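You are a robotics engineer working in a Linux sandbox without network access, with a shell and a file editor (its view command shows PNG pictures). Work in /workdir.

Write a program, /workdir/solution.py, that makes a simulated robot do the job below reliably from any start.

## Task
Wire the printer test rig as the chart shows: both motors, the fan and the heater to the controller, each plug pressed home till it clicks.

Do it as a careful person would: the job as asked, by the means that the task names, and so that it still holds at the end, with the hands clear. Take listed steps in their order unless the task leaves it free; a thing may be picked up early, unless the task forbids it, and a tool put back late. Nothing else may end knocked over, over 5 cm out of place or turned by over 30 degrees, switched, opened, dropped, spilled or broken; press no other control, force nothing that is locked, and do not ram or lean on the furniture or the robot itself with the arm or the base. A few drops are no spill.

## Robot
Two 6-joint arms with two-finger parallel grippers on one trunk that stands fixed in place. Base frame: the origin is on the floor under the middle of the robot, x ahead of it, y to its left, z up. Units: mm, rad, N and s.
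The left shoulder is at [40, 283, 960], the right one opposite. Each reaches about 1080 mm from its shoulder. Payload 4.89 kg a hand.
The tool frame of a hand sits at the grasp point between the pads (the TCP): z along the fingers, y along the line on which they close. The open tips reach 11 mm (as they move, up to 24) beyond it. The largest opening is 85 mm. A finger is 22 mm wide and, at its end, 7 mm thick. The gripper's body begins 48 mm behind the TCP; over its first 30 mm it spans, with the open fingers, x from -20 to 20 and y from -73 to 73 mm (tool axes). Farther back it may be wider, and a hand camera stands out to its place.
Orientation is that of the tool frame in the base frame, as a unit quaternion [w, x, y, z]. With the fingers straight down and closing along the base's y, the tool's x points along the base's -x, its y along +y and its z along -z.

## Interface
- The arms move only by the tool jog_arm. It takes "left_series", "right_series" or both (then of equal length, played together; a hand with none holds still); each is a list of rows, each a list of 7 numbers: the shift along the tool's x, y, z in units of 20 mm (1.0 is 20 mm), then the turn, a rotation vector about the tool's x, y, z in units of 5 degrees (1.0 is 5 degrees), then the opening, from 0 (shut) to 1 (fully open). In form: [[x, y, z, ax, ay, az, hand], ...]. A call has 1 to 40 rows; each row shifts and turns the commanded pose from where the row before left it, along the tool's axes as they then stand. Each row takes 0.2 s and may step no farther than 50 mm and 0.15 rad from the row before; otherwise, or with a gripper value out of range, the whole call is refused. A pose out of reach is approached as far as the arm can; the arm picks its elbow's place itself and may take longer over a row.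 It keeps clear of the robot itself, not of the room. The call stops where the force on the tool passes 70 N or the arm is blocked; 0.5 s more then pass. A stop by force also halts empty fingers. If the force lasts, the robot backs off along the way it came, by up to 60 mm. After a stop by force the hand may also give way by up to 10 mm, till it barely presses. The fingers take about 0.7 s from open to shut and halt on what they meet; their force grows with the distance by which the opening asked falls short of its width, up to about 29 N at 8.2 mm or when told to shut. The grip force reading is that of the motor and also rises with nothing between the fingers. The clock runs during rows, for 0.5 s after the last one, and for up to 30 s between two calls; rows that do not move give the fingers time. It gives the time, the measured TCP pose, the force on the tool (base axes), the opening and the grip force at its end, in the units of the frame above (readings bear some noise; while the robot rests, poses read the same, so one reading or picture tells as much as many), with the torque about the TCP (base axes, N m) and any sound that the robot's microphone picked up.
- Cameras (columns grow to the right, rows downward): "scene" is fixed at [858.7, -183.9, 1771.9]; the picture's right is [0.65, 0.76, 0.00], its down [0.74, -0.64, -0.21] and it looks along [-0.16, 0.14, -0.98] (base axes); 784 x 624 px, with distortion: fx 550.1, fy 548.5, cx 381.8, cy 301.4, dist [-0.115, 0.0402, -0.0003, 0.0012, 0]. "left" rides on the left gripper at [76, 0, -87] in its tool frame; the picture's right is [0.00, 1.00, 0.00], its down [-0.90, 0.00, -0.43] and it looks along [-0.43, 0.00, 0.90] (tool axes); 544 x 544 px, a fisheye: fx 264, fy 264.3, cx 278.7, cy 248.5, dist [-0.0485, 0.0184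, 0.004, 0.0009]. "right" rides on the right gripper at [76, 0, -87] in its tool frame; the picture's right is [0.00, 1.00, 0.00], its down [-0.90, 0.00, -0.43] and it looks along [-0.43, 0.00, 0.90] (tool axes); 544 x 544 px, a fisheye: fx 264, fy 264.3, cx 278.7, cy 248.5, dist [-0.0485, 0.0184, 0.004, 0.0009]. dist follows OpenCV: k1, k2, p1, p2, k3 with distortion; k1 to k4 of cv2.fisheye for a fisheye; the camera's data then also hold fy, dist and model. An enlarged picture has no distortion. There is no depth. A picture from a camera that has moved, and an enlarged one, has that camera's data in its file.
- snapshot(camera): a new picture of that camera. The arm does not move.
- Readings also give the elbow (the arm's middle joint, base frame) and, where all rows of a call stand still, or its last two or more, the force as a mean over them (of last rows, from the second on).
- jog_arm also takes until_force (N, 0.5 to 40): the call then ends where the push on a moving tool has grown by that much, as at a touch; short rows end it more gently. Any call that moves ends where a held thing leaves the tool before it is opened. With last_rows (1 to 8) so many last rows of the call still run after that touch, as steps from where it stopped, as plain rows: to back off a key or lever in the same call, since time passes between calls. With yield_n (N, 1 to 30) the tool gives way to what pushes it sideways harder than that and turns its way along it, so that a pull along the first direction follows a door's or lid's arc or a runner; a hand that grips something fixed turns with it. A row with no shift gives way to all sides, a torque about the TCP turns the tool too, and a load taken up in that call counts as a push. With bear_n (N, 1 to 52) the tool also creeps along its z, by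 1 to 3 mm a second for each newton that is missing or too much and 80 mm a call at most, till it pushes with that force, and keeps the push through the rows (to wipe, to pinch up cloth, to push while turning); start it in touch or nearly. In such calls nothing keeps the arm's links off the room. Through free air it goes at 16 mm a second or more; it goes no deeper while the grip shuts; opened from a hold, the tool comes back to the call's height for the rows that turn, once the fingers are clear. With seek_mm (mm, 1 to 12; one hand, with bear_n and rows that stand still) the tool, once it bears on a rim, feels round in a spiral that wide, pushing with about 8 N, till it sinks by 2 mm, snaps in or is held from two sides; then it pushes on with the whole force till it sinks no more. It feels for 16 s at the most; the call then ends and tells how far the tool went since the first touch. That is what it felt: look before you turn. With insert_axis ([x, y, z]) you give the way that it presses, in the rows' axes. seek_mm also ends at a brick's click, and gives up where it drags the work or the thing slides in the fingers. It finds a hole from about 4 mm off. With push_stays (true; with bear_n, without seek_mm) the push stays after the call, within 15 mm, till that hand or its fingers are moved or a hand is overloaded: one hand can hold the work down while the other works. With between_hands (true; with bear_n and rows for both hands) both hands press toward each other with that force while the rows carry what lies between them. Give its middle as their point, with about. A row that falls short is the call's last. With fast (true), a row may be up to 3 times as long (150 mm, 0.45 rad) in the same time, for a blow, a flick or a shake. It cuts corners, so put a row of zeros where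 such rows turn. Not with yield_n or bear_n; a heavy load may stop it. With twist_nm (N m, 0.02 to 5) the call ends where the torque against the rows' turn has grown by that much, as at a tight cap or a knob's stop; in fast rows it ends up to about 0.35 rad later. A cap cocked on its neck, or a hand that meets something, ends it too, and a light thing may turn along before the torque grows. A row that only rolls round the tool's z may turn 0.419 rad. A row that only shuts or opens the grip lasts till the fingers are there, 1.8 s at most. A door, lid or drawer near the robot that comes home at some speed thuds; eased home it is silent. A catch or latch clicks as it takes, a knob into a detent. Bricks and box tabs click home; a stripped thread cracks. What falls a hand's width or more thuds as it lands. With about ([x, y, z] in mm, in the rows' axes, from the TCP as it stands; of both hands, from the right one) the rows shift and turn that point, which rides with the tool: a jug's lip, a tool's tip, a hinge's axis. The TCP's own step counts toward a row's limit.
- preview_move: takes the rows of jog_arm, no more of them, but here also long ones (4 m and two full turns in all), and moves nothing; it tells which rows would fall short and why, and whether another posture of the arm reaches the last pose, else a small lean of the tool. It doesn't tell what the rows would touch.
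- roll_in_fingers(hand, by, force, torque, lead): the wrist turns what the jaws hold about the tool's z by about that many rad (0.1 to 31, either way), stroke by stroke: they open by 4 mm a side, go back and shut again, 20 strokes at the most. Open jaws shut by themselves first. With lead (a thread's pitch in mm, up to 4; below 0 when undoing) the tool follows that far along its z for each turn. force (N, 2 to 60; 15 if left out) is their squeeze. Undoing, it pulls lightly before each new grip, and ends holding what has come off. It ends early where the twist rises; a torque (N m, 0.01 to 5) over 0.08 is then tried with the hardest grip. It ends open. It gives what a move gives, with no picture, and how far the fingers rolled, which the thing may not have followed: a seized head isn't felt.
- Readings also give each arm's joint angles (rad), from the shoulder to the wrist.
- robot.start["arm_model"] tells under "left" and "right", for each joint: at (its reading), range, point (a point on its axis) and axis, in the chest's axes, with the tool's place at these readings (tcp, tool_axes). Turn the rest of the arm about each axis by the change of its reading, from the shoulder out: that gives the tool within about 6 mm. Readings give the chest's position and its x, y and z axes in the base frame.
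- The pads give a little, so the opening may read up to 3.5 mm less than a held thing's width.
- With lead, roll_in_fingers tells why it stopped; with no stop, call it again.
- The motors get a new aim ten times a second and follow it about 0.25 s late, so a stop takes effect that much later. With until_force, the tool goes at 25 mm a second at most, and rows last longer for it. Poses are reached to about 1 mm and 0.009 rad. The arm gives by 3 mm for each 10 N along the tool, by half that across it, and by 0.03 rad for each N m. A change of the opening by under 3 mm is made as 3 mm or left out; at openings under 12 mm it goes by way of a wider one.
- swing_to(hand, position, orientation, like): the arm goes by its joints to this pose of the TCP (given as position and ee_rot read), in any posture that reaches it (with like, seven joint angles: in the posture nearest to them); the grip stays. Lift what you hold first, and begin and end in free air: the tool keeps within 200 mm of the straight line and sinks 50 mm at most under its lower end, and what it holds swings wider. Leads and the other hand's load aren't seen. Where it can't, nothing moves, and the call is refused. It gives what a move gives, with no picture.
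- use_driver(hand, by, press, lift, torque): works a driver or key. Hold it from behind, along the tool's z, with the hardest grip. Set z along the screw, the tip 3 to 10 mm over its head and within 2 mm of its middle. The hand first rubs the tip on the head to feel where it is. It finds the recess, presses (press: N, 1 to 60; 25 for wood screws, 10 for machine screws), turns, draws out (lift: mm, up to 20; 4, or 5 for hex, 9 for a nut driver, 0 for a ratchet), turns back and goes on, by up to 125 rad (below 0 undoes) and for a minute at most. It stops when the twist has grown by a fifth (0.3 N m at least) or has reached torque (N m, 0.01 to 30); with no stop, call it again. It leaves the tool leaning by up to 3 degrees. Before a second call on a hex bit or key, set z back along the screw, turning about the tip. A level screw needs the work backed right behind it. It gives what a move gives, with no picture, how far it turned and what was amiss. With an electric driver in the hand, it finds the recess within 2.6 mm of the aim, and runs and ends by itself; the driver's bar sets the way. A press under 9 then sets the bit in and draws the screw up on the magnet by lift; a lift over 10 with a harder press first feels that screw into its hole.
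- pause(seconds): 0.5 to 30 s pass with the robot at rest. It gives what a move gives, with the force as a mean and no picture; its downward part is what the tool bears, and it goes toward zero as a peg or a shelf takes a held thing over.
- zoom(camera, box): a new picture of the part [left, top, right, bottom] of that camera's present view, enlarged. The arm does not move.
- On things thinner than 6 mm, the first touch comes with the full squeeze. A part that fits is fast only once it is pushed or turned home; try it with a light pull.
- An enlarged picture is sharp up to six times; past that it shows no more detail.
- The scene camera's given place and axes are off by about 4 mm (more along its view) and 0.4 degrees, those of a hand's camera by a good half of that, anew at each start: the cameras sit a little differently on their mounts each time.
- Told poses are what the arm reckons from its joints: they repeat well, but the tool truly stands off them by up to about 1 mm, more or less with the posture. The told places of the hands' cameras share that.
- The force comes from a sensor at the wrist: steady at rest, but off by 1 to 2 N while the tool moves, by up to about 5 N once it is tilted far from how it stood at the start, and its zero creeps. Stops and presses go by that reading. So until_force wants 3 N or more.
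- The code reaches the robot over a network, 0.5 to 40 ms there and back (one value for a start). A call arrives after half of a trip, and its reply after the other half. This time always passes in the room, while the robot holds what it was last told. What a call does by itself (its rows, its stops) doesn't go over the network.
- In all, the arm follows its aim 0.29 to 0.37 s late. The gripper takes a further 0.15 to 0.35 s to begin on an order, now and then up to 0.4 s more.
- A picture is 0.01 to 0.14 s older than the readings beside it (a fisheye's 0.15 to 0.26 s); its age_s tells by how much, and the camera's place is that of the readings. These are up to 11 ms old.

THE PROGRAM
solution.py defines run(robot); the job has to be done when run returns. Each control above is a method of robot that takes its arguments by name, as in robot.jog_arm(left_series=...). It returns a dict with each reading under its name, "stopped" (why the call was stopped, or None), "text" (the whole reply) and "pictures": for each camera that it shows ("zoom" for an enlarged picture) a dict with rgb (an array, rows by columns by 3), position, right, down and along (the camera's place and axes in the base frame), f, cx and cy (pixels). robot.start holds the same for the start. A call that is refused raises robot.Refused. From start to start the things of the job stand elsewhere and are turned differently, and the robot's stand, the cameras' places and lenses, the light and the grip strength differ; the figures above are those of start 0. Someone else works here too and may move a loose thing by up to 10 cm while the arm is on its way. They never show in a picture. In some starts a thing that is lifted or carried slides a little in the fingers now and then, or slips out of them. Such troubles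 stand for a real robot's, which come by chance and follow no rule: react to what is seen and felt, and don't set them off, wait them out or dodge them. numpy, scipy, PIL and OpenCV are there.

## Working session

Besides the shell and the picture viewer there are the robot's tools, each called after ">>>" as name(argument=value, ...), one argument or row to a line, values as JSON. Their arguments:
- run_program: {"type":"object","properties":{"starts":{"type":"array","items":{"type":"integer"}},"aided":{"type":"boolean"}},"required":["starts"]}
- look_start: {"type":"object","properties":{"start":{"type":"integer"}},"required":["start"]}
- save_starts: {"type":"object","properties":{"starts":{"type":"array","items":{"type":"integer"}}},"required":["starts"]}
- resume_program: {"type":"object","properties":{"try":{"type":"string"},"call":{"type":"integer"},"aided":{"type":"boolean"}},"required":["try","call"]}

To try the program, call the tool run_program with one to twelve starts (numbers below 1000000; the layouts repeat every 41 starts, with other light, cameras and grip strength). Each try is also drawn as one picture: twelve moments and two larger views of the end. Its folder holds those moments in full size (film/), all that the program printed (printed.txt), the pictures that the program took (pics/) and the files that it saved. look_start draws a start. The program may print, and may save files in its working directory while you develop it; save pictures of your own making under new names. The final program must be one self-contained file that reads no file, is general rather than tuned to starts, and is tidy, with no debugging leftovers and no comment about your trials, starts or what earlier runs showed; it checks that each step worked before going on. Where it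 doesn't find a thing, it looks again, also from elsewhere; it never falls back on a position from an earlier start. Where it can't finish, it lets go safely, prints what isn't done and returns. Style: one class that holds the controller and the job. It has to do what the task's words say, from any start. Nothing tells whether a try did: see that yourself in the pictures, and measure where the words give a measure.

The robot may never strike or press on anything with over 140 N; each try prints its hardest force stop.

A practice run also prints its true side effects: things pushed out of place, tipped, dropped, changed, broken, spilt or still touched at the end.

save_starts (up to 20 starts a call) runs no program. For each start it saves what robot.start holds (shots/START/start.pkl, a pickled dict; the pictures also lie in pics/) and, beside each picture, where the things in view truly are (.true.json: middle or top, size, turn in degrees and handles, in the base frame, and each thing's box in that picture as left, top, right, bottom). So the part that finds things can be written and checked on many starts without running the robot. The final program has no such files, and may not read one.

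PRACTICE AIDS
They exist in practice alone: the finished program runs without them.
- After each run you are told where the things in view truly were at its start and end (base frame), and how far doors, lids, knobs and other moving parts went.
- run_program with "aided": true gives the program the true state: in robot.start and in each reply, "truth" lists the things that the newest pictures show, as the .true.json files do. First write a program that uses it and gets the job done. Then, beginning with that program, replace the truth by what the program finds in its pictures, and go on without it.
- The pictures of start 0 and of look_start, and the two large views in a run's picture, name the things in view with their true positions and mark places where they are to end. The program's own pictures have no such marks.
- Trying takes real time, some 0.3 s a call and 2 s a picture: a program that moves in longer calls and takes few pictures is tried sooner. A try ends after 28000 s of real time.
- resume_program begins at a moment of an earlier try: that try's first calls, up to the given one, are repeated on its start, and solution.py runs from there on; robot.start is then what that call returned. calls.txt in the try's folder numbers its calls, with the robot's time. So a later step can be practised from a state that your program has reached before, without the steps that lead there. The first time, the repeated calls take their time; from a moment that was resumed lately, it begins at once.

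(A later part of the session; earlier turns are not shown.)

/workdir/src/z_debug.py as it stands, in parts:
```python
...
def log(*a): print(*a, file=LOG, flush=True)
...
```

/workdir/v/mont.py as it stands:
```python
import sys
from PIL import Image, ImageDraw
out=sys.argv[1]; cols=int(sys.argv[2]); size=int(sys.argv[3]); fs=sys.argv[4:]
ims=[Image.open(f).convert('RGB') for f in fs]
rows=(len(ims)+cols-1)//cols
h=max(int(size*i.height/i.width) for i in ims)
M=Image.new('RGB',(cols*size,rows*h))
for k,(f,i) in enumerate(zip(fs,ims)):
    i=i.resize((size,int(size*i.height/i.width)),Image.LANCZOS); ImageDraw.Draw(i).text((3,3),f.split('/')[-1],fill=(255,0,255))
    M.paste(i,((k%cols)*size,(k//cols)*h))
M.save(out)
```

>>> run_program(
  starts=[3,10,15,5],
  aided=true,
)

```text
start 3: the program ran to its end; ended at 1263 s after 846 calls; force stops 0; side effects: none; picture: runs/016_start3/film.png
truly, at the start (base frame, mm): red lead middle [450.0, -98.0, 743.0]; red plug middle [357.0, -163.0, 747.0], turned 23.0 degrees; red plug middle [340.0, -122.0, 747.0], turned 32.0 degrees; green lead middle [339.0, 33.0, 743.0]; green plug middle [271.0, 71.0, 747.0], turned -22.0 degrees; green plug middle [267.0, 115.0, 747.0], turned 85.0 degrees; blue lead middle [794.0, -188.0, 742.0]; blue plug middle [905.0, -189.0, 746.0], turned 149.0 degrees; blue plug middle [897.0, -146.0, 746.0], turned -164.0 degrees; yellow lead middle [737.0, -68.0, 742.0]; yellow plug middle [848.0, -54.0, 746.0], turned -145.0 degrees; yellow plug middle [834.0, -12.0, 746.0], turned -167.0 degrees; wiring chart middle [710.0, 331.0, 873.0], turned -2.0 degrees
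truly, at the end (base frame, mm): red lead middle [504.0, 29.0, 816.0]; red plug middle [395.0, 82.0, 791.0], turned 0.0 degrees; red plug middle [570.0, 82.0, 791.0], turned 0.0 degrees; green lead middle [571.0, 46.0, 796.0]; green plug middle [610.0, 82.0, 791.0], turned 0.0 degrees; green plug middle [480.0, 82.0, 791.0], turned 1.0 degrees; blue lead middle [690.0, 48.0, 809.0]; blue plug middle [650.0, 82.0, 792.0], turned -91.0 degrees; blue plug middle [693.0, 3.0, 746.0], turned -71.0 degrees; yellow lead middle [760.0, 55.0, 790.0]; yellow plug middle [865.0, 82.0, 792.0], turned -90.0 degrees; yellow plug middle [690.0, 82.0, 792.0], turned -103.0 degrees; wiring chart middle [710.0, 331.0, 873.0], turned -2.0 degrees
fan controller: the plug slipped out
fan controller: the plug lay awkwardly and was moved
fan device: the cord of an awkward plug cannot be reached
fan device: the cord of an awkward plug cannot be reached
fan device: the cord of an awkward plug cannot be reached
fan device: the cord of an awkward plug cannot be reached
fan device: the cord of an awkward plug cannot be reached
fan device: the cord of an awkward plug cannot be reached
fan device: the cord of an awkward plug cannot be reached
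heater controller: the plug did not click
fan device: the cord of an awkward plug cannot be reached
fan device: the cord of an awkward plug cannot be reached
fan device: the cord of an awkward plug cannot be reached
fan device: the cord of an awkward plug cannot be reached
solution.py:67: RuntimeWarning: invalid value encountered in divide
  return np.asarray(vector, float) / np.linalg.norm(vector)
fan device: the cord of an awkward plug cannot be reached
fan device: the cord of an awkward plug cannot be reached
fan device: the cord of an awkward plug cannot be reached
fan device: the cord of an awkward plug cannot be reached
fan device: the cord of an awkward plug cannot be reached
fan device: the cord of an awkward plug cannot be reached
fan device: the cord of an awkward plug cannot be reached
fan device: the cord of an awkward plug cannot be reached
fan device: the cord of an awkward plug cannot be reached
fan device: the cord of an awkward plug cannot be reached
Not done: the fan lead is not plugged in at its device end.

start 10: the program ran to its end; ended at 560 s after 369 calls; force stops 0; side effects: none; picture: runs/016_start10/film.png
truly, at the start (base frame, mm): red lead middle [478.0, -34.0, 743.0]; red plug middle [369.0, -63.0, 747.0], turned 3.0 degrees; red plug middle [366.0, -19.0, 747.0], turned 12.0 degrees; green lead middle [591.0, 97.0, 743.0]; green plug middle [503.0, 33.0, 747.0], turned 28.0 degrees; green plug middle [479.0, 70.0, 747.0], turned 68.0 degrees; blue lead middle [843.0, 2.0, 742.0]; blue plug middle [943.0, -47.0, 746.0], turned 124.0 degrees; blue plug middle [954.0, -4.0, 746.0], turned 171.0 degrees; yellow lead middle [923.0, 110.0, 743.0]; yellow plug middle [1007.0, 126.0, 746.0], turned -13.0 degrees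; yellow plug middle [1014.0, 169.0, 746.0], turned -102.0 degrees; wiring chart middle [773.0, 440.0, 873.0], turned -6.0 degrees
truly, at the end (base frame, mm): red lead middle [553.0, 129.0, 818.0]; red plug middle [445.0, 182.0, 791.0], turned 1.0 degrees; red plug middle [620.0, 182.0, 790.0], turned 0.0 degrees; green lead middle [614.0, 133.0, 793.0]; green plug middle [530.0, 182.0, 791.0], turned 0.0 degrees; green plug middle [660.0, 182.0, 790.0], turned 0.0 degrees; blue lead middle [730.0, 154.0, 803.0]; blue plug middle [830.0, 182.0, 792.0], turned -149.0 degrees; blue plug middle [700.0, 182.0, 792.0], turned -89.0 degrees; yellow lead middle [821.0, 155.0, 789.0]; yellow plug middle [915.0, 182.0, 792.0], turned -120.0 degrees; yellow plug middle [740.0, 182.0, 792.0], turned -91.0 degrees; wiring chart middle [773.0, 440.0, 873.0], turned -6.0 degrees
heater controller: the plug lay awkwardly and was moved

start 15: the program ran to its end; ended at 917 s after 632 calls; force stops 0; side effects: none; picture: runs/016_start15/film.png
truly, at the start (base frame, mm): red lead middle [359.0, -1.0, 743.0]; red plug middle [249.0, -27.0, 747.0], turned 5.0 degrees; red plug middle [248.0, 17.0, 747.0], turned 9.0 degrees; green lead middle [343.0, 32.0, 746.0]; green plug middle [272.0, 62.0, 747.0], turned 128.0 degrees; green plug middle [264.0, 105.0, 747.0], turned 101.0 degrees; blue lead middle [787.0, -201.0, 742.0]; blue plug middle [896.0, -179.0, 746.0], turned -86.0 degrees; blue plug middle [879.0, -138.0, 746.0], turned -99.0 degrees; yellow lead middle [846.0, -58.0, 742.0]; yellow plug middle [956.0, -72.0, 746.0], turned -160.0 degrees; yellow plug middle [953.0, -28.0, 746.0], turned 179.0 degrees; wiring chart middle [678.0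, 341.0, 873.0], turned -3.0 degrees
truly, at the end (base frame, mm): red lead middle [503.0, 39.0, 828.0]; red plug middle [395.0, 82.0, 790.0], turned 0.0 degrees; red plug middle [570.0, 82.0, 791.0], turned 0.0 degrees; green lead middle [578.0, 51.0, 800.0]; green plug middle [610.0, 82.0, 790.0], turned 1.0 degrees; green plug middle [480.0, 82.0, 790.0], turned 0.0 degrees; blue lead middle [737.0, 130.0, 809.0]; blue plug middle [780.0, 81.0, 792.0], turned 119.0 degrees; blue plug middle [650.0, 82.0, 792.0], turned -60.0 degrees; yellow lead middle [766.0, 83.0, 813.0]; yellow plug middle [865.0, 81.0, 792.0], turned -151.0 degrees; yellow plug middle [690.0, 81.0, 792.0], turned -90.0 degrees; wiring chart middle [678.0, 341.0, 873.0], turned -3.0 degrees
X motor device: the plug lay awkwardly and was moved
X motor device: the cord of an awkward plug cannot be reached
X motor device: the cord of an awkward plug cannot be reached
X motor device: the cord of an awkward plug cannot be reached
X motor device: the cord of an awkward plug cannot be reached
X motor device: the cord of an awkward plug cannot be reached
X motor device: the cord of an awkward plug cannot be reached
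fan device: the plug lay awkwardly and was moved
X motor device: the plug lay awkwardly and was moved
X motor device: the plug lay awkwardly and was moved

start 5: the program ran to its end; ended at 2343 s after 1497 calls; force stops 0; side effects: none; picture: runs/016_start5/film.png
truly, at the start (base frame, mm): red lead middle [427.0, -252.0, 743.0]; red plug middle [316.0, -229.0, 747.0], turned -23.0 degrees; red plug middle [333.0, -189.0, 747.0], turned -14.0 degrees; green lead middle [375.0, -96.0, 743.0]; green plug middle [262.0, -96.0, 747.0], turned -18.0 degrees; green plug middle [271.0, -53.0, 747.0], turned -1.0 degrees; blue lead middle [719.0, -212.0, 742.0]; blue plug middle [823.0, -251.0, 746.0], turned 128.0 degrees; blue plug middle [831.0, -208.0, 746.0], turned 175.0 degrees; yellow lead middle [809.0, -101.0, 742.0]; yellow plug middle [908.0, -148.0, 746.0], turned -176.0 degrees; yellow plug middle [921.0, -106.0, 746.0], turned 154.0 degrees; wiring chart middle [632.0, 242.0, 873.0], turned -2.0 degrees
truly, at the end (base frame, mm): red lead middle [502.0, -74.0, 822.0]; red plug middle [395.0, -18.0, 791.0], turned 1.0 degrees; red plug middle [570.0, -18.0, 790.0], turned 0.0 degrees; green lead middle [666.0, -49.0, 783.0]; green plug middle [610.0, -18.0, 791.0], turned -1.0 degrees; green plug middle [548.0, -70.0, 748.0], turned -80.0 degrees; blue lead middle [692.0, -38.0, 792.0]; blue plug middle [780.0, -18.0, 792.0], turned -150.0 degrees; blue plug middle [650.0, -18.0, 792.0], turned -89.0 degrees; yellow lead middle [808.0, -52.0, 784.0]; yellow plug middle [905.0, -144.0, 746.0], turned -130.0 degrees; yellow plug middle [865.0, -18.0, 792.0], turned -89.0 degrees; wiring chart middle [632.0, 242.0, 873.0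], turned -2.0 degrees
Y motor device: the cord of an awkward plug cannot be reached
Y motor device: the cord of an awkward plug cannot be reached
Y motor device: the cord of an awkward plug cannot be reached
Y motor device: the cord of an awkward plug cannot be reached
Y motor device: the cord of an awkward plug cannot be reached
Y motor device: the cord of an awkward plug cannot be reached
Y motor device: the cord of an awkward plug cannot be reached
heater controller: the socket stays covered
heater controller: the socket stays covered
heater controller: the socket stays covered
heater controller: the socket stays covered
heater controller: the socket stays covered
heater controller: the socket stays covered
heater controller: the socket stays covered
Y motor device: the cord of an awkward plug cannot be reached
Y motor device: the cord of an awkward plug cannot be reached
Y motor device: the cord of an awkward plug cannot be reached
Y motor device: the cord of an awkward plug cannot be reached
Y motor device: the cord of an awkward plug cannot be reached
Y motor device: the cord of an awkward plug cannot be reached
Y motor device: the cord of an awkward plug cannot be reached
heater controller: the socket stays covered
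heater controller: the socket stays covered
heater controller: the socket stays covered
heater controller: the socket stays covered
heater controller: the socket stays covered
heater controller: the socket stays covered
heater controller: the socket stays covered
Y motor device: the cord of an awkward plug cannot be reached
Y motor device: the cord of an awkward plug cannot be reached
Y motor device: the cord of an awkward plug cannot be reached
Y motor device: the cord of an awkward plug cannot be reached
Y motor device: the cord of an awkward plug cannot be reached
Y motor device: the cord of an awkward plug cannot be reached
Y motor device: the cord of an awkward plug cannot be reached
heater controller: the socket stays covered
heater controller: the socket stays covered
heater controller: the socket stays covered
heater controller: the socket stays covered
heater controller: the socket stays covered
heater controller: the socket stays covered
heater controller: the socket stays covered
Not done: the Y motor lead is not plugged in at its device end.
Not done: the heater lead is not plugged in at its controller end.
```

```bash
cd /workdir && cat >> src/z_debug.py <<'E'
import builtins
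def print(*a):
    log("PRINT", *a)
    if str(a[0]).startswith("Not done"): builtins.print(*a)
E
python3 v/ins.py runs/016_start* | awk '!seen[$0]++' | cut -c1-230 | awk '{k=$1; c[k]++; if (k=="==") delete c; if (c[k]<=3) print}'
```

```text
== runs/016_start10
Y,con #29 m take h015:.62 DRAW_CLEAR#47 h016:.62 * in
Y,dev #65 m take h021:.64 h022:.68 * in
X,con #101 m take h027:.64 DRAW_CLEAR#119 h028:.66 * in
X,dev #137 m take h033:.65 h034:.68 * in
fan,con #172 m take h039:.60 DRAW_CLEAR#190 h040:.63 * in
fan,dev #207 m take h045:.60 h046:.68 * in
heater,con #242 m m RELOCATE#254 !'the plug lay awkwardly and was moved')
heater,con #273 m take h058:.58 DRAW_CLEAR#291 h059:.63 * in
heater,dev #308 m take h064:.59 h065:.63 * in sh-0.0 sh0.00 sh-0.4 sh0.04 sh0.07 sh-0.2 sh0.49 sh0.18 real 643 cpu 37
== runs/016_start15
Y,con #29 m m take h016:.66 DRAW_CLEAR#50 h017:.66 * in
Y,dev #70 m take h023:.64 h024:.68 * in
X,con #108 m take h029:.73 DRAW_CLEAR#126 h030:.68 * in
X,dev #143 m RELOCATE#155 !'the plug lay awkwardly and was moved')
X,dev #174 m RELOCATE#186 !'the cord of an awkward plug cannot be reached')
X,dev #197 m RELOCATE#209 !'the cord of an awkward plug cannot be reached')
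fan,con #312 cover115@080 SWEEP#> sweep [fan,controller] [[-46. -50.   0.] m take h085:.54 DRAW_CLEAR#338 h086:.55 * in
fan,dev #354 m RELOCATE#363 !'the plug lay awkwardly and was moved')
fan,dev #381 m take h098:.56 h099:.61 * in
heater,con #419 m take h104:.61 DRAW_CLEAR#437 h105:.66 * in
heater,dev #454 m take h110:.60 h111:.64 * in sh0.66 sh-0.0 sh0.04 sh0.17 sh0.20 sh0.56 sh0.47
== runs/016_start3
Y,con #29 m m take h016:.65 DRAW_CLEAR#50 h017:.63 * in
Y,dev #69 m take h022:.60 h023:.69 * in
X,con #104 m take h028:.65 DRAW_CLEAR#122 h029:.69 * in
X,dev #139 m take h034:.64 h035:.69 * in
fan,con #174 m take !'the plug slipped out')
fan,con #193 RELOCATE#199 !'the plug lay awkwardly and was moved')
fan,con #217 m m take h050:.60 DRAW_CLEAR#240 h051:.64 * in
fan,dev #256 m RELOCATE#265 !'the cord of an awkward plug cannot be reached')
fan,dev #276 m RELOCATE#285 !'the cord of an awkward plug cannot be reached')
fan,dev #296 m RELOCATE#305 !'the cord of an awkward plug cannot be reached')
heater,con #396 m take h098:.43 DRAW_CLEAR#414 h099:.62 in PRESS_FROM_BEHIND#433 RIM sh5.37 !'the plug did not click')
heater,con #448 cover283@101 sh5.28 PRESS_FROM_BEHIND#454 * in
heater,dev #467 m take h107:.58 h108:.62 * in sh0.30 sh0.43 sh0.28 sh0.05 sh0.88 sh1.26 sh0.23
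== runs/016_start5
Y,con #29 m m take h017:.63 DRAW_CLEAR#53 h018:.61 * in
Y,dev #72 m RELOCATE#84 !'the cord of an awkward plug cannot be reached')
Y,dev #95 m RELOCATE#107 !'the cord of an awkward plug cannot be reached')
Y,dev #118 m RELOCATE#130 !'the cord of an awkward plug cannot be reached')
X,con #233 m take h072:.63 DRAW_CLEAR#251 h073:.68 * in
X,dev #268 m take h078:.64 h079:.70 * in
fan,con #303 m take h084:.60 DRAW_CLEAR#321 h085:.65 * in
fan,dev #337 m take h090:.62 h091:.67 * in
heater,con #371 cover106@092 SWEEP#> sweep [heater,controller] [[-28. -50.   0.] cover118@093 SWEEP#> sweep [heater,controller] [[-31. -50.   0.] cover118@094 SWEEP#> sweep [heater,controller] [[-50. -50.   0.] cover110@095 SWEEP#
heater,con #405 cover32@096 SWEEP#> sweep [heater,controller] [[-50. -50.   0.] cover95@097 SWEEP#> sweep [heater,controller] [[-50. -50.   0.] cover88@098 SWEEP#> sweep [heater,controller] [[-50. -50.   0.] cover89@099 SWEEP#> sw
heater,con #439 cover27@100 SWEEP#> sweep [heater,controller] [[-31. -50.   0.] cover77@101 SWEEP#> sweep [heater,controller] [[-31. -50.   0.] cover78@102 SWEEP#> sweep [heater,controller] [[-31. -50.   0.] cover81@103 SWEEP#> sw
heater,dev #609 m take h124:.60 DRAW_CLEAR#627 h125:.66 * in sh0.13 sh0.47 sh0.25 sh0.74 sh0.87 sh0.90
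```

```bash
cd /workdir && python3 v/mont.py v/a.png 5 380 runs/016_start5/d/v{020,021,022,023,024,092,093,094,095,096}_*.png runs/016_start3/d/v{053,054,055,056,057}_*.png runs/016_start15/d/v{038,039,040,041,042}_*.png; sed -n '/> connect \[heater,controller\] #396/,/> connect \[heater,device/p' runs/016_start3/log.txt | sed -n '/> insert/,$p' | cut -c1-150 | head -70
```

```text
> insert [heater,controller] #414
    415 t686.0 P[692.1 -25.5 890.9]z[ -9  61 -78]x[ -7 -79 -61] F [ 1.3  0.2 -0.5] w 14.4 30.8 
    416 t687.9 P[691.5  63.6 890.9]z[ -9  62 -78]x[ -8 -79 -61] F [ 0.9 -0.8 -0.2] w 14.4 30.7 
    417 t689.4 P[692.3  63.8 831.4]z[ -9  62 -78]x[ -7 -79 -61] F [1.2 0.1 0.5] w 14.4 30.3 
> check_hold #417
    pic v099_check_hold
      truth in tool yellow plug [-3.8 -1.  27.8] -90.0 2 [691.0, 84.0, 812.0]
< fit_held [P[690.7  83.6 800.3]z[   0   -4 -100]x[   0 -100    4],0.00,0.62]
    420 t693.9 P[692.7  60.4 824.7]z[ -8  65 -76]x[ -8 -76 -65] F [ 1.  -0.2  0.5] w 14.4 31.1 
> press 810.39 10.00 20 #420
    421 t695.6 P[692.7  60.6 819. ]z[ -8  65 -75]x[ -8 -76 -65] F [1.2 0.1 2.2] w 14.1 30.2 
    422 t696.7 P[692.5  60.5 818.5]z[ -8  65 -75]x[ -8 -76 -65] F [3.3 1.1 3.7] w 14.1 30.4 
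    423 t697.8 P[692.7  60.5 817.3]z[ -8  65 -75]x[ -8 -76 -65] F [1.1 0.2 6.1] w 14.1 31.1 
    424 t698.9 P[693.   60.6 815.8]z[ -8  66 -75]x[ -8 -75 -65] F [2.4 1.  8.1] w 14.1 31.0 
    425 t699.9 P[693.   60.7 815.3]z[ -8  66 -75]x[ -8 -75 -65] F [ 2.2 -1.  10.3] w 14.1 31.0 
    426 t701.0 P[693.5  60.5 814.6]z[ -8  66 -75]x[ -7 -75 -66] F [ 1.8  1.1 13.7] w 14.1 30.7 
    427 t702.1 P[694.   60.7 814.2]z[ -8  66 -74]x[ -8 -75 -66] F [ 1.7 -0.4 16.9] w 14.1 30.2 
    428 t703.2 P[694.3  60.7 813.4]z[ -8  67 -74]x[ -7 -75 -66] F [ 0.5  0.4 19.9] w 14.1 30.9 
    429 t704.2 P[693.6  60.7 810.4]z[ -8  66 -74]x[ -7 -75 -66] F [ 0.6  0.6 19.3] w 14.1 30.4 
    430 t705.3 P[693.6  61.1 808. ]z[ -8  66 -74]x[ -7 -75 -66] F [-0.8 -0.1 19.6] w 14.1 30.9 
    431 t706.8 P[693.5  61.3 808.3]z[ -8  65 -75]x[ -8 -76 -65] F [3.6 1.9 2.5] w 14.1 30.4 
< press True
> let_go #431
    432 t709.1 P[693.5  61.2 808.3]z[ -8  65 -75]x[ -8 -76 -65] F [0.4 0.  0.1] w 26.2 0.1 
    433 t711.8 P[696.5 -17.4 901. ]z[ -9  65 -75]x[ -8 -76 -65] F [ 0.6  0.1 -0.3] w 26.2 0.1 
> press_from_behind [heater,controller] 3.00 #433
    434 t718.3 P[690.2  81.4 884.7]z[   0    0 -100]x[  0 100   0] F [ 0.  -0.6  0.3] w 26.2 0.1 
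    435 t721.0 P[689.9  81.6 835.8]z[   0    0 -100]x[  0 100   0] F [-0.1 -0.2  1.8] w 26.2 0.2 {'until_force': 6}
    436 t722.8 P[689.9  81.6 836.1]z[   0    0 -100]x[  0 100   0] F [ 0.1 -0.1  2. ] w 9.5 1.5 
> press 828.14 inf 27 #436
    437 t725.1 P[690.2  82.3 832.4]z[   0    0 -100]x[  0 100   0] F [0.4 0.2 6.5] w 9.1 0.0 
    438 t726.2 P[690.4  82.4 832.2]z[   0   -1 -100]x[  0 100  -1] F [0.2 0.1 9.1] w 9.1 0.1 
    439 t727.2 P[690.3  82.  831.7]z[   0    0 -100]x[  0 100   0] F [-0.7 -0.3 12.7] w 9.1 0.1 
    440 t729.0 P[690.1  82.5 831.2]z[   1    0 -100]x[  0 100   0] F [-0.6 -0.5 14.9] w 7.6 10.4 
    441 t730.2 P[690.2  82.2 831.2]z[   0    0 -100]x[  0 100   0] F [-0.1  1.4  5.3] w 7.6 10.9 
< press False
> let_go #441
    442 t732.5 P[690.1  82.2 831.3]z[   0    0 -100]x[  0 100   0] F [0.1 0.  1.1] w 26.2 0.0 
    443 t735.2 P[689.8  31.8 934.3]z[   0    0 -100]x[  0 100   0] F [-0.3 -0.1  0.5] w 26.2 0.1 
> standing_height [heater,controller] #443
    444 t741.5 P[689.9  12.4 921. ]z[  0  71 -71]x[  0 -71 -71] F [ 1.  -0.5 -0.6] w 26.2 0.0 
    pic v100_standing_height
< fit_plug [P[690.3  81.6 785.5]z[  -3    1 -100]x[92 38 -2],1.00]
< fit_plug [P[690.3  81.7 785.3]z[  -3    0 -100]x[ 81 -58  -2],1.00]
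< fit_plug [P[690.3  81.5 785.6]z[  -3    1 -100]x[93 38 -2],1.00]
< fit_plug [P[690.3  81.7 785.4]z[  -3    0 -100]x[ 81 -58  -3],1.00]
< standing_height 5.37
! connect Setback('the plug did not click')
> recover heater #446
    447 t744.2 P[690.   12.3 921. ]z[  0  71 -71]x[ -1 -71 -71] F [ 0.8 -0.5 -0.5] w 26.2 0.1 
    448 t745.7 P[689.7  12.3 991.1]z[  0  71 -71]x[ -1 -71 -71] F [ 0.6  0.1 -0.5] w 26.2 0.1 
> connect [heater,controller] #448
> cords_on [heater,controller] #448
    449 t747.7 P[689.7 100.3 934.7]z[  0  14 -99]x[  0 -99 -14] F [ 0.4 -0.4  0.3] w 26.2 0.1 
    pic v101_cords_on
< cords_on 283
> standing_height [heater,controller] #451
    452 t750.7 P[690.3  12.1 921.3]z[  0  71 -71]x[  0 -71 -71] F [ 1.2  0.4 -0.3] w 26.2 0.0 
    pic v102_standing_height
< fit_plug [P[690.3  81.6 785.4]z[  -3    1 -100]x[92 38 -2],1.00]
< fit_plug [P[690.3  81.8 785.2]z[  -3    0 -100]x[ 81 -58  -3],1.00]
< fit_plug [P[690.3  81.5 785.5]z[  -3    2 -100]x[92 38 -2],1.00]
< fit_plug [P[690.3  81.7 785.2]z[  -3    0 -100]x[ 81 -58  -3],1.00]
< standing_height 5.28
> press_from_behind [heater,controller] 5.28 #454
    455 t758.4 P[689.   81.2 887. ]z[   0    0 -100]x[  0 100   0] F [ 0.3 -0.1  0.4] w 26.2 0.1 
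    456 t761.0 P[690.6  81.4 837.6]z[   0    0 -100]x[  0 100   0] F [ 0.1 -0.3  1. ] w 26.2 0.1 {'until_force': 6}
    457 t763.1 P[690.6  81.4 837.8]z[   0   -1 -100]x[  0 100  -1] F [ 0.3 -0.2  1.5] w 6.1 7.7 
> press 828.14 inf 27 #457
    458 t764.8 P[691.3  82.9 836.6]z[   1    0 -100]x[  0 100   0] F [-0.1 -0.2  9.8] w 6.5 8.5 
```

View /workdir/v/a.png

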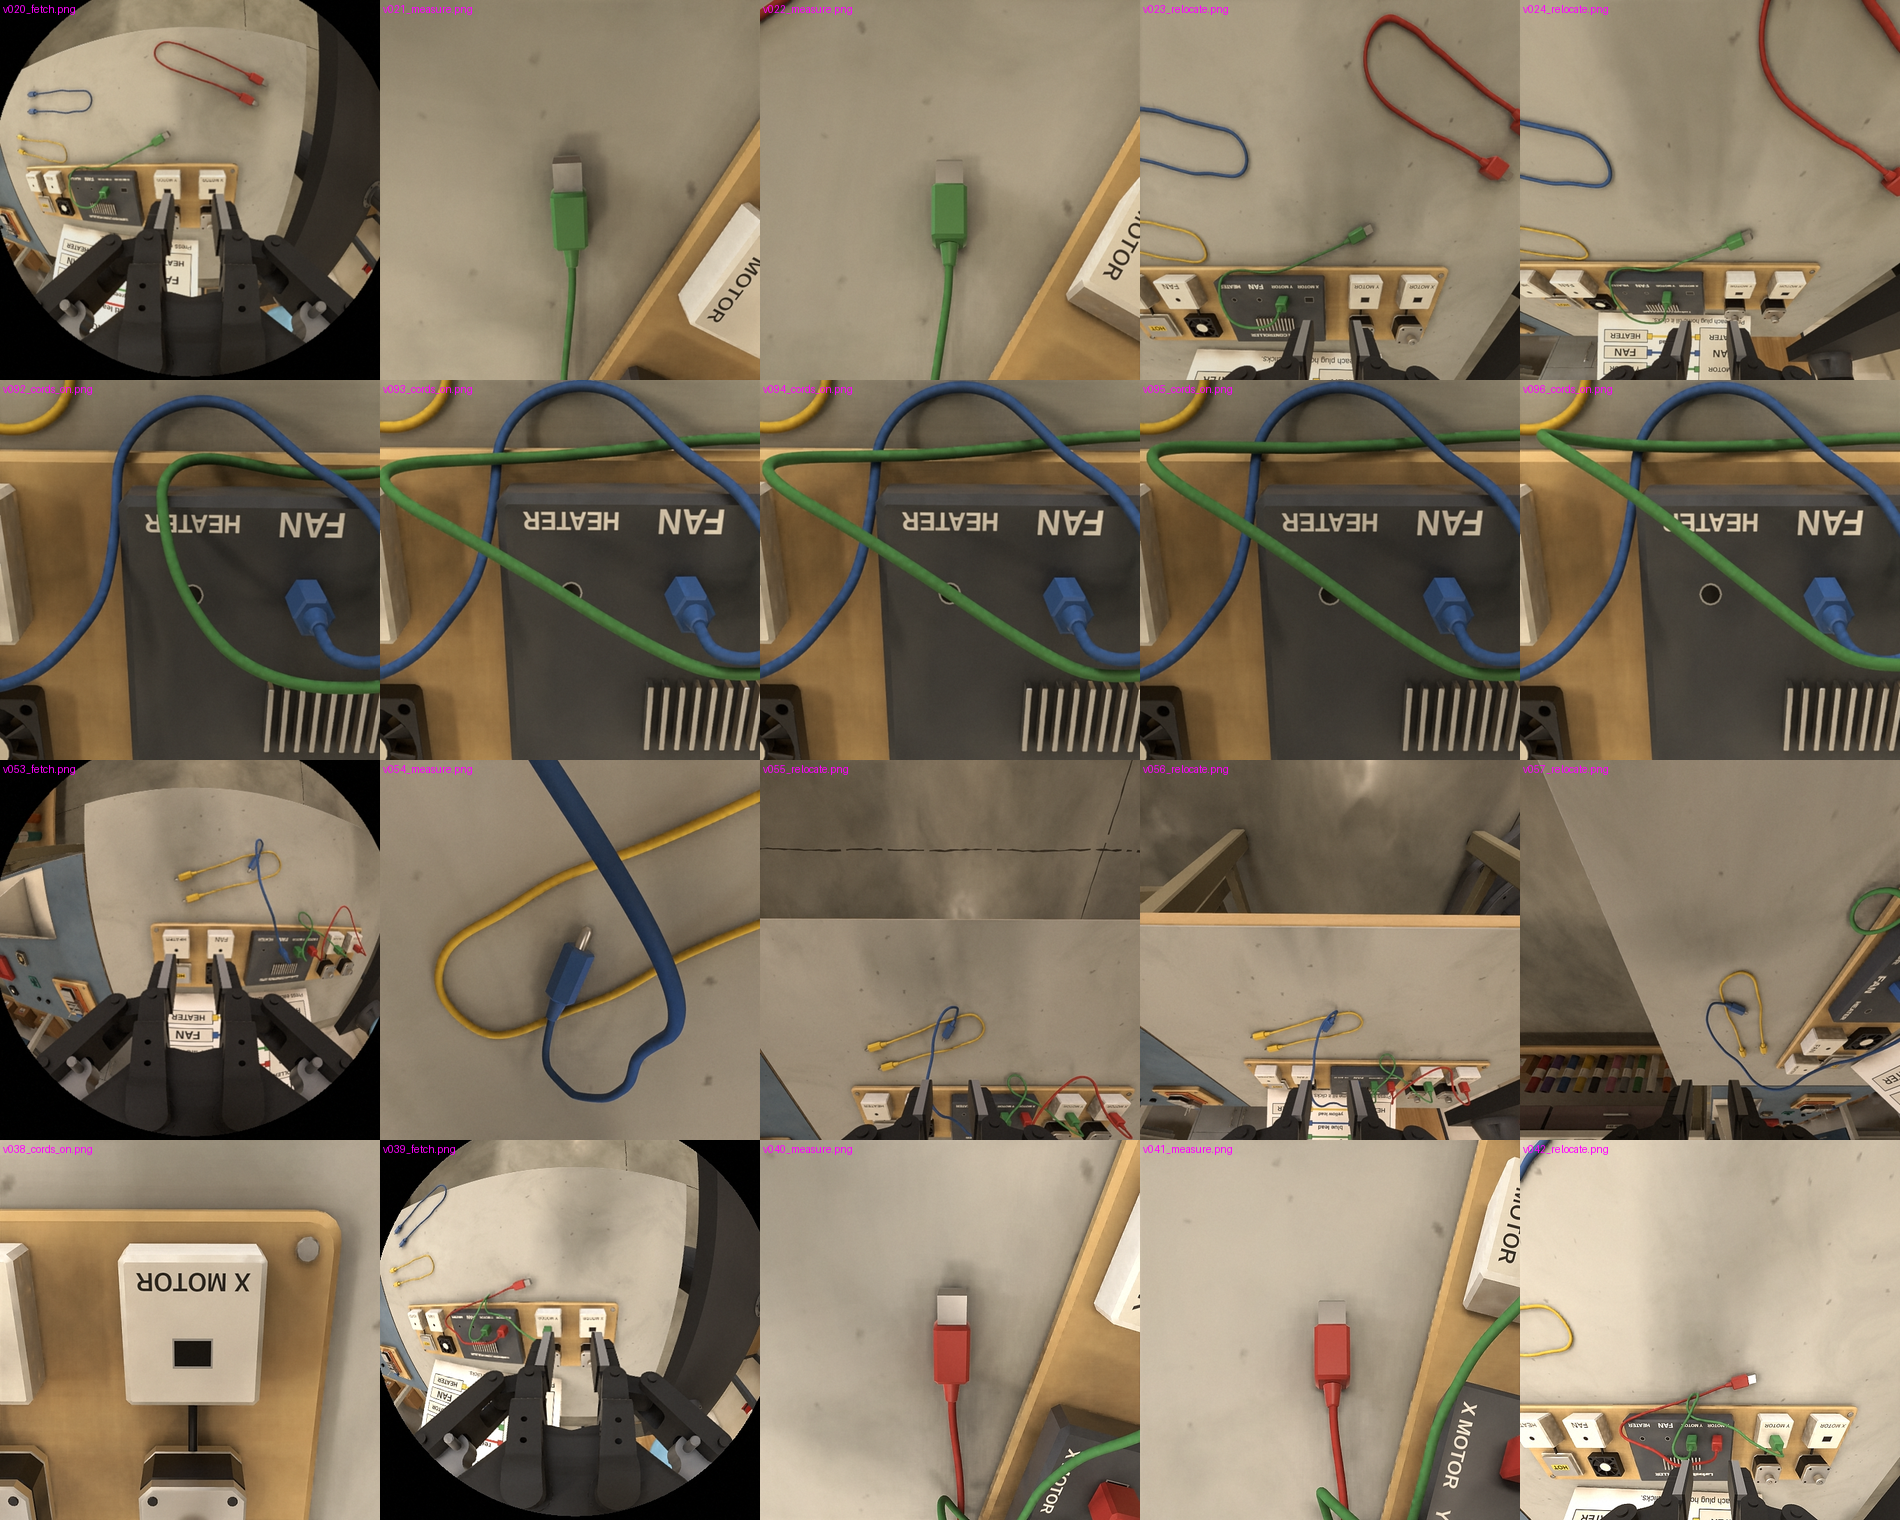

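```bash
cd /workdir && sed -n '/> connect \[fan,controller\] #174/,/> connect \[fan,controller\] #193/p' runs/016_start3/log.txt | sed -n '/> take/,$p' | cut -c1-260 | head -20; python3 v/mont.py v/a.png 4 440 runs/016_start3/d/v{039,040,097,098,099,100}_*.png runs/016_start3/film/11* runs/016_start10/film/11*
```

```text
> take fan P[ 908.6 -144.   746.2]z[98 19  0]x[  0   0 100] [P[ 879.3 -152.   764.4]z[ 78  26 -57]x[54 19 82],P[ 2.6  0.  35.4]z[57  0 82]x[ 82   0 -57],26.60] #183
    184 t275.9 P[ 878.  -150.5  812.1]z[ 64  22 -74]x[-2 96 28] F [ 0.7 -0.6  0.5] w 25.8 0.0 
    185 t278.6 P[ 878.7 -151.7  794. ]z[ 78  27 -57]x[54 18 82] F [0.7 0.  0.9] w 25.8 0.2 
    pic v039_take
      truth in tool blue plug [-28.4   0.4  43.2] -164.0 90 [897.0, -146.0, 746.0]
< fit_plug [P[ 908.1 -144.3  746.2]z[98 19  0]x[  0   0 100],0.95]
    188 t281.3 P[ 879.1 -152.7  770.3]z[ 78  27 -57]x[54 19 82] F [ 0.7 -0.3  0.9] w 25.8 0.0 {'until_force': 6}
    189 t282.6 P[ 878.6 -152.   764.3]z[ 77  27 -57]x[54 19 82] F [ 0.7 -0.1  0.9] w 25.8 0.1 {'until_force': 4}
    190 t284.7 P[ 878.6 -152.   764.3]z[ 77  27 -57]x[54 19 82] F [ 0.8 -0.1  1.1] w 14.1 30.6 
    191 t286.2 P[ 878.8 -152.   833.1]z[ 77  27 -57]x[54 19 82] F [ 0.7 -0.8  0.4] w 0.0 24.8  stopped in row 5 (right hand): the held thing left the tool; the commanded pose is now the measured one
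> check_hold #191
! check_hold Setback('the plug slipped out')
! take Setback('the plug slipped out')
! fetch Setback('the plug slipped out')
! connect Setback('the plug slipped out')
> recover fan #191
    192 t288.2 P[ 878.9 -152.1  833.1]z[ 77  27 -57]x[54 19 82] F [ 0.6 -0.9  0.2] w 25.8 0.0 
    193 t289.7 P[ 878.8 -151.9  902.6]z[ 77  27 -57]x[54 19 82] F [ 0.6 -0.5  0.7] w 25.8 0.1 
> connect [fan,controller] #193
```

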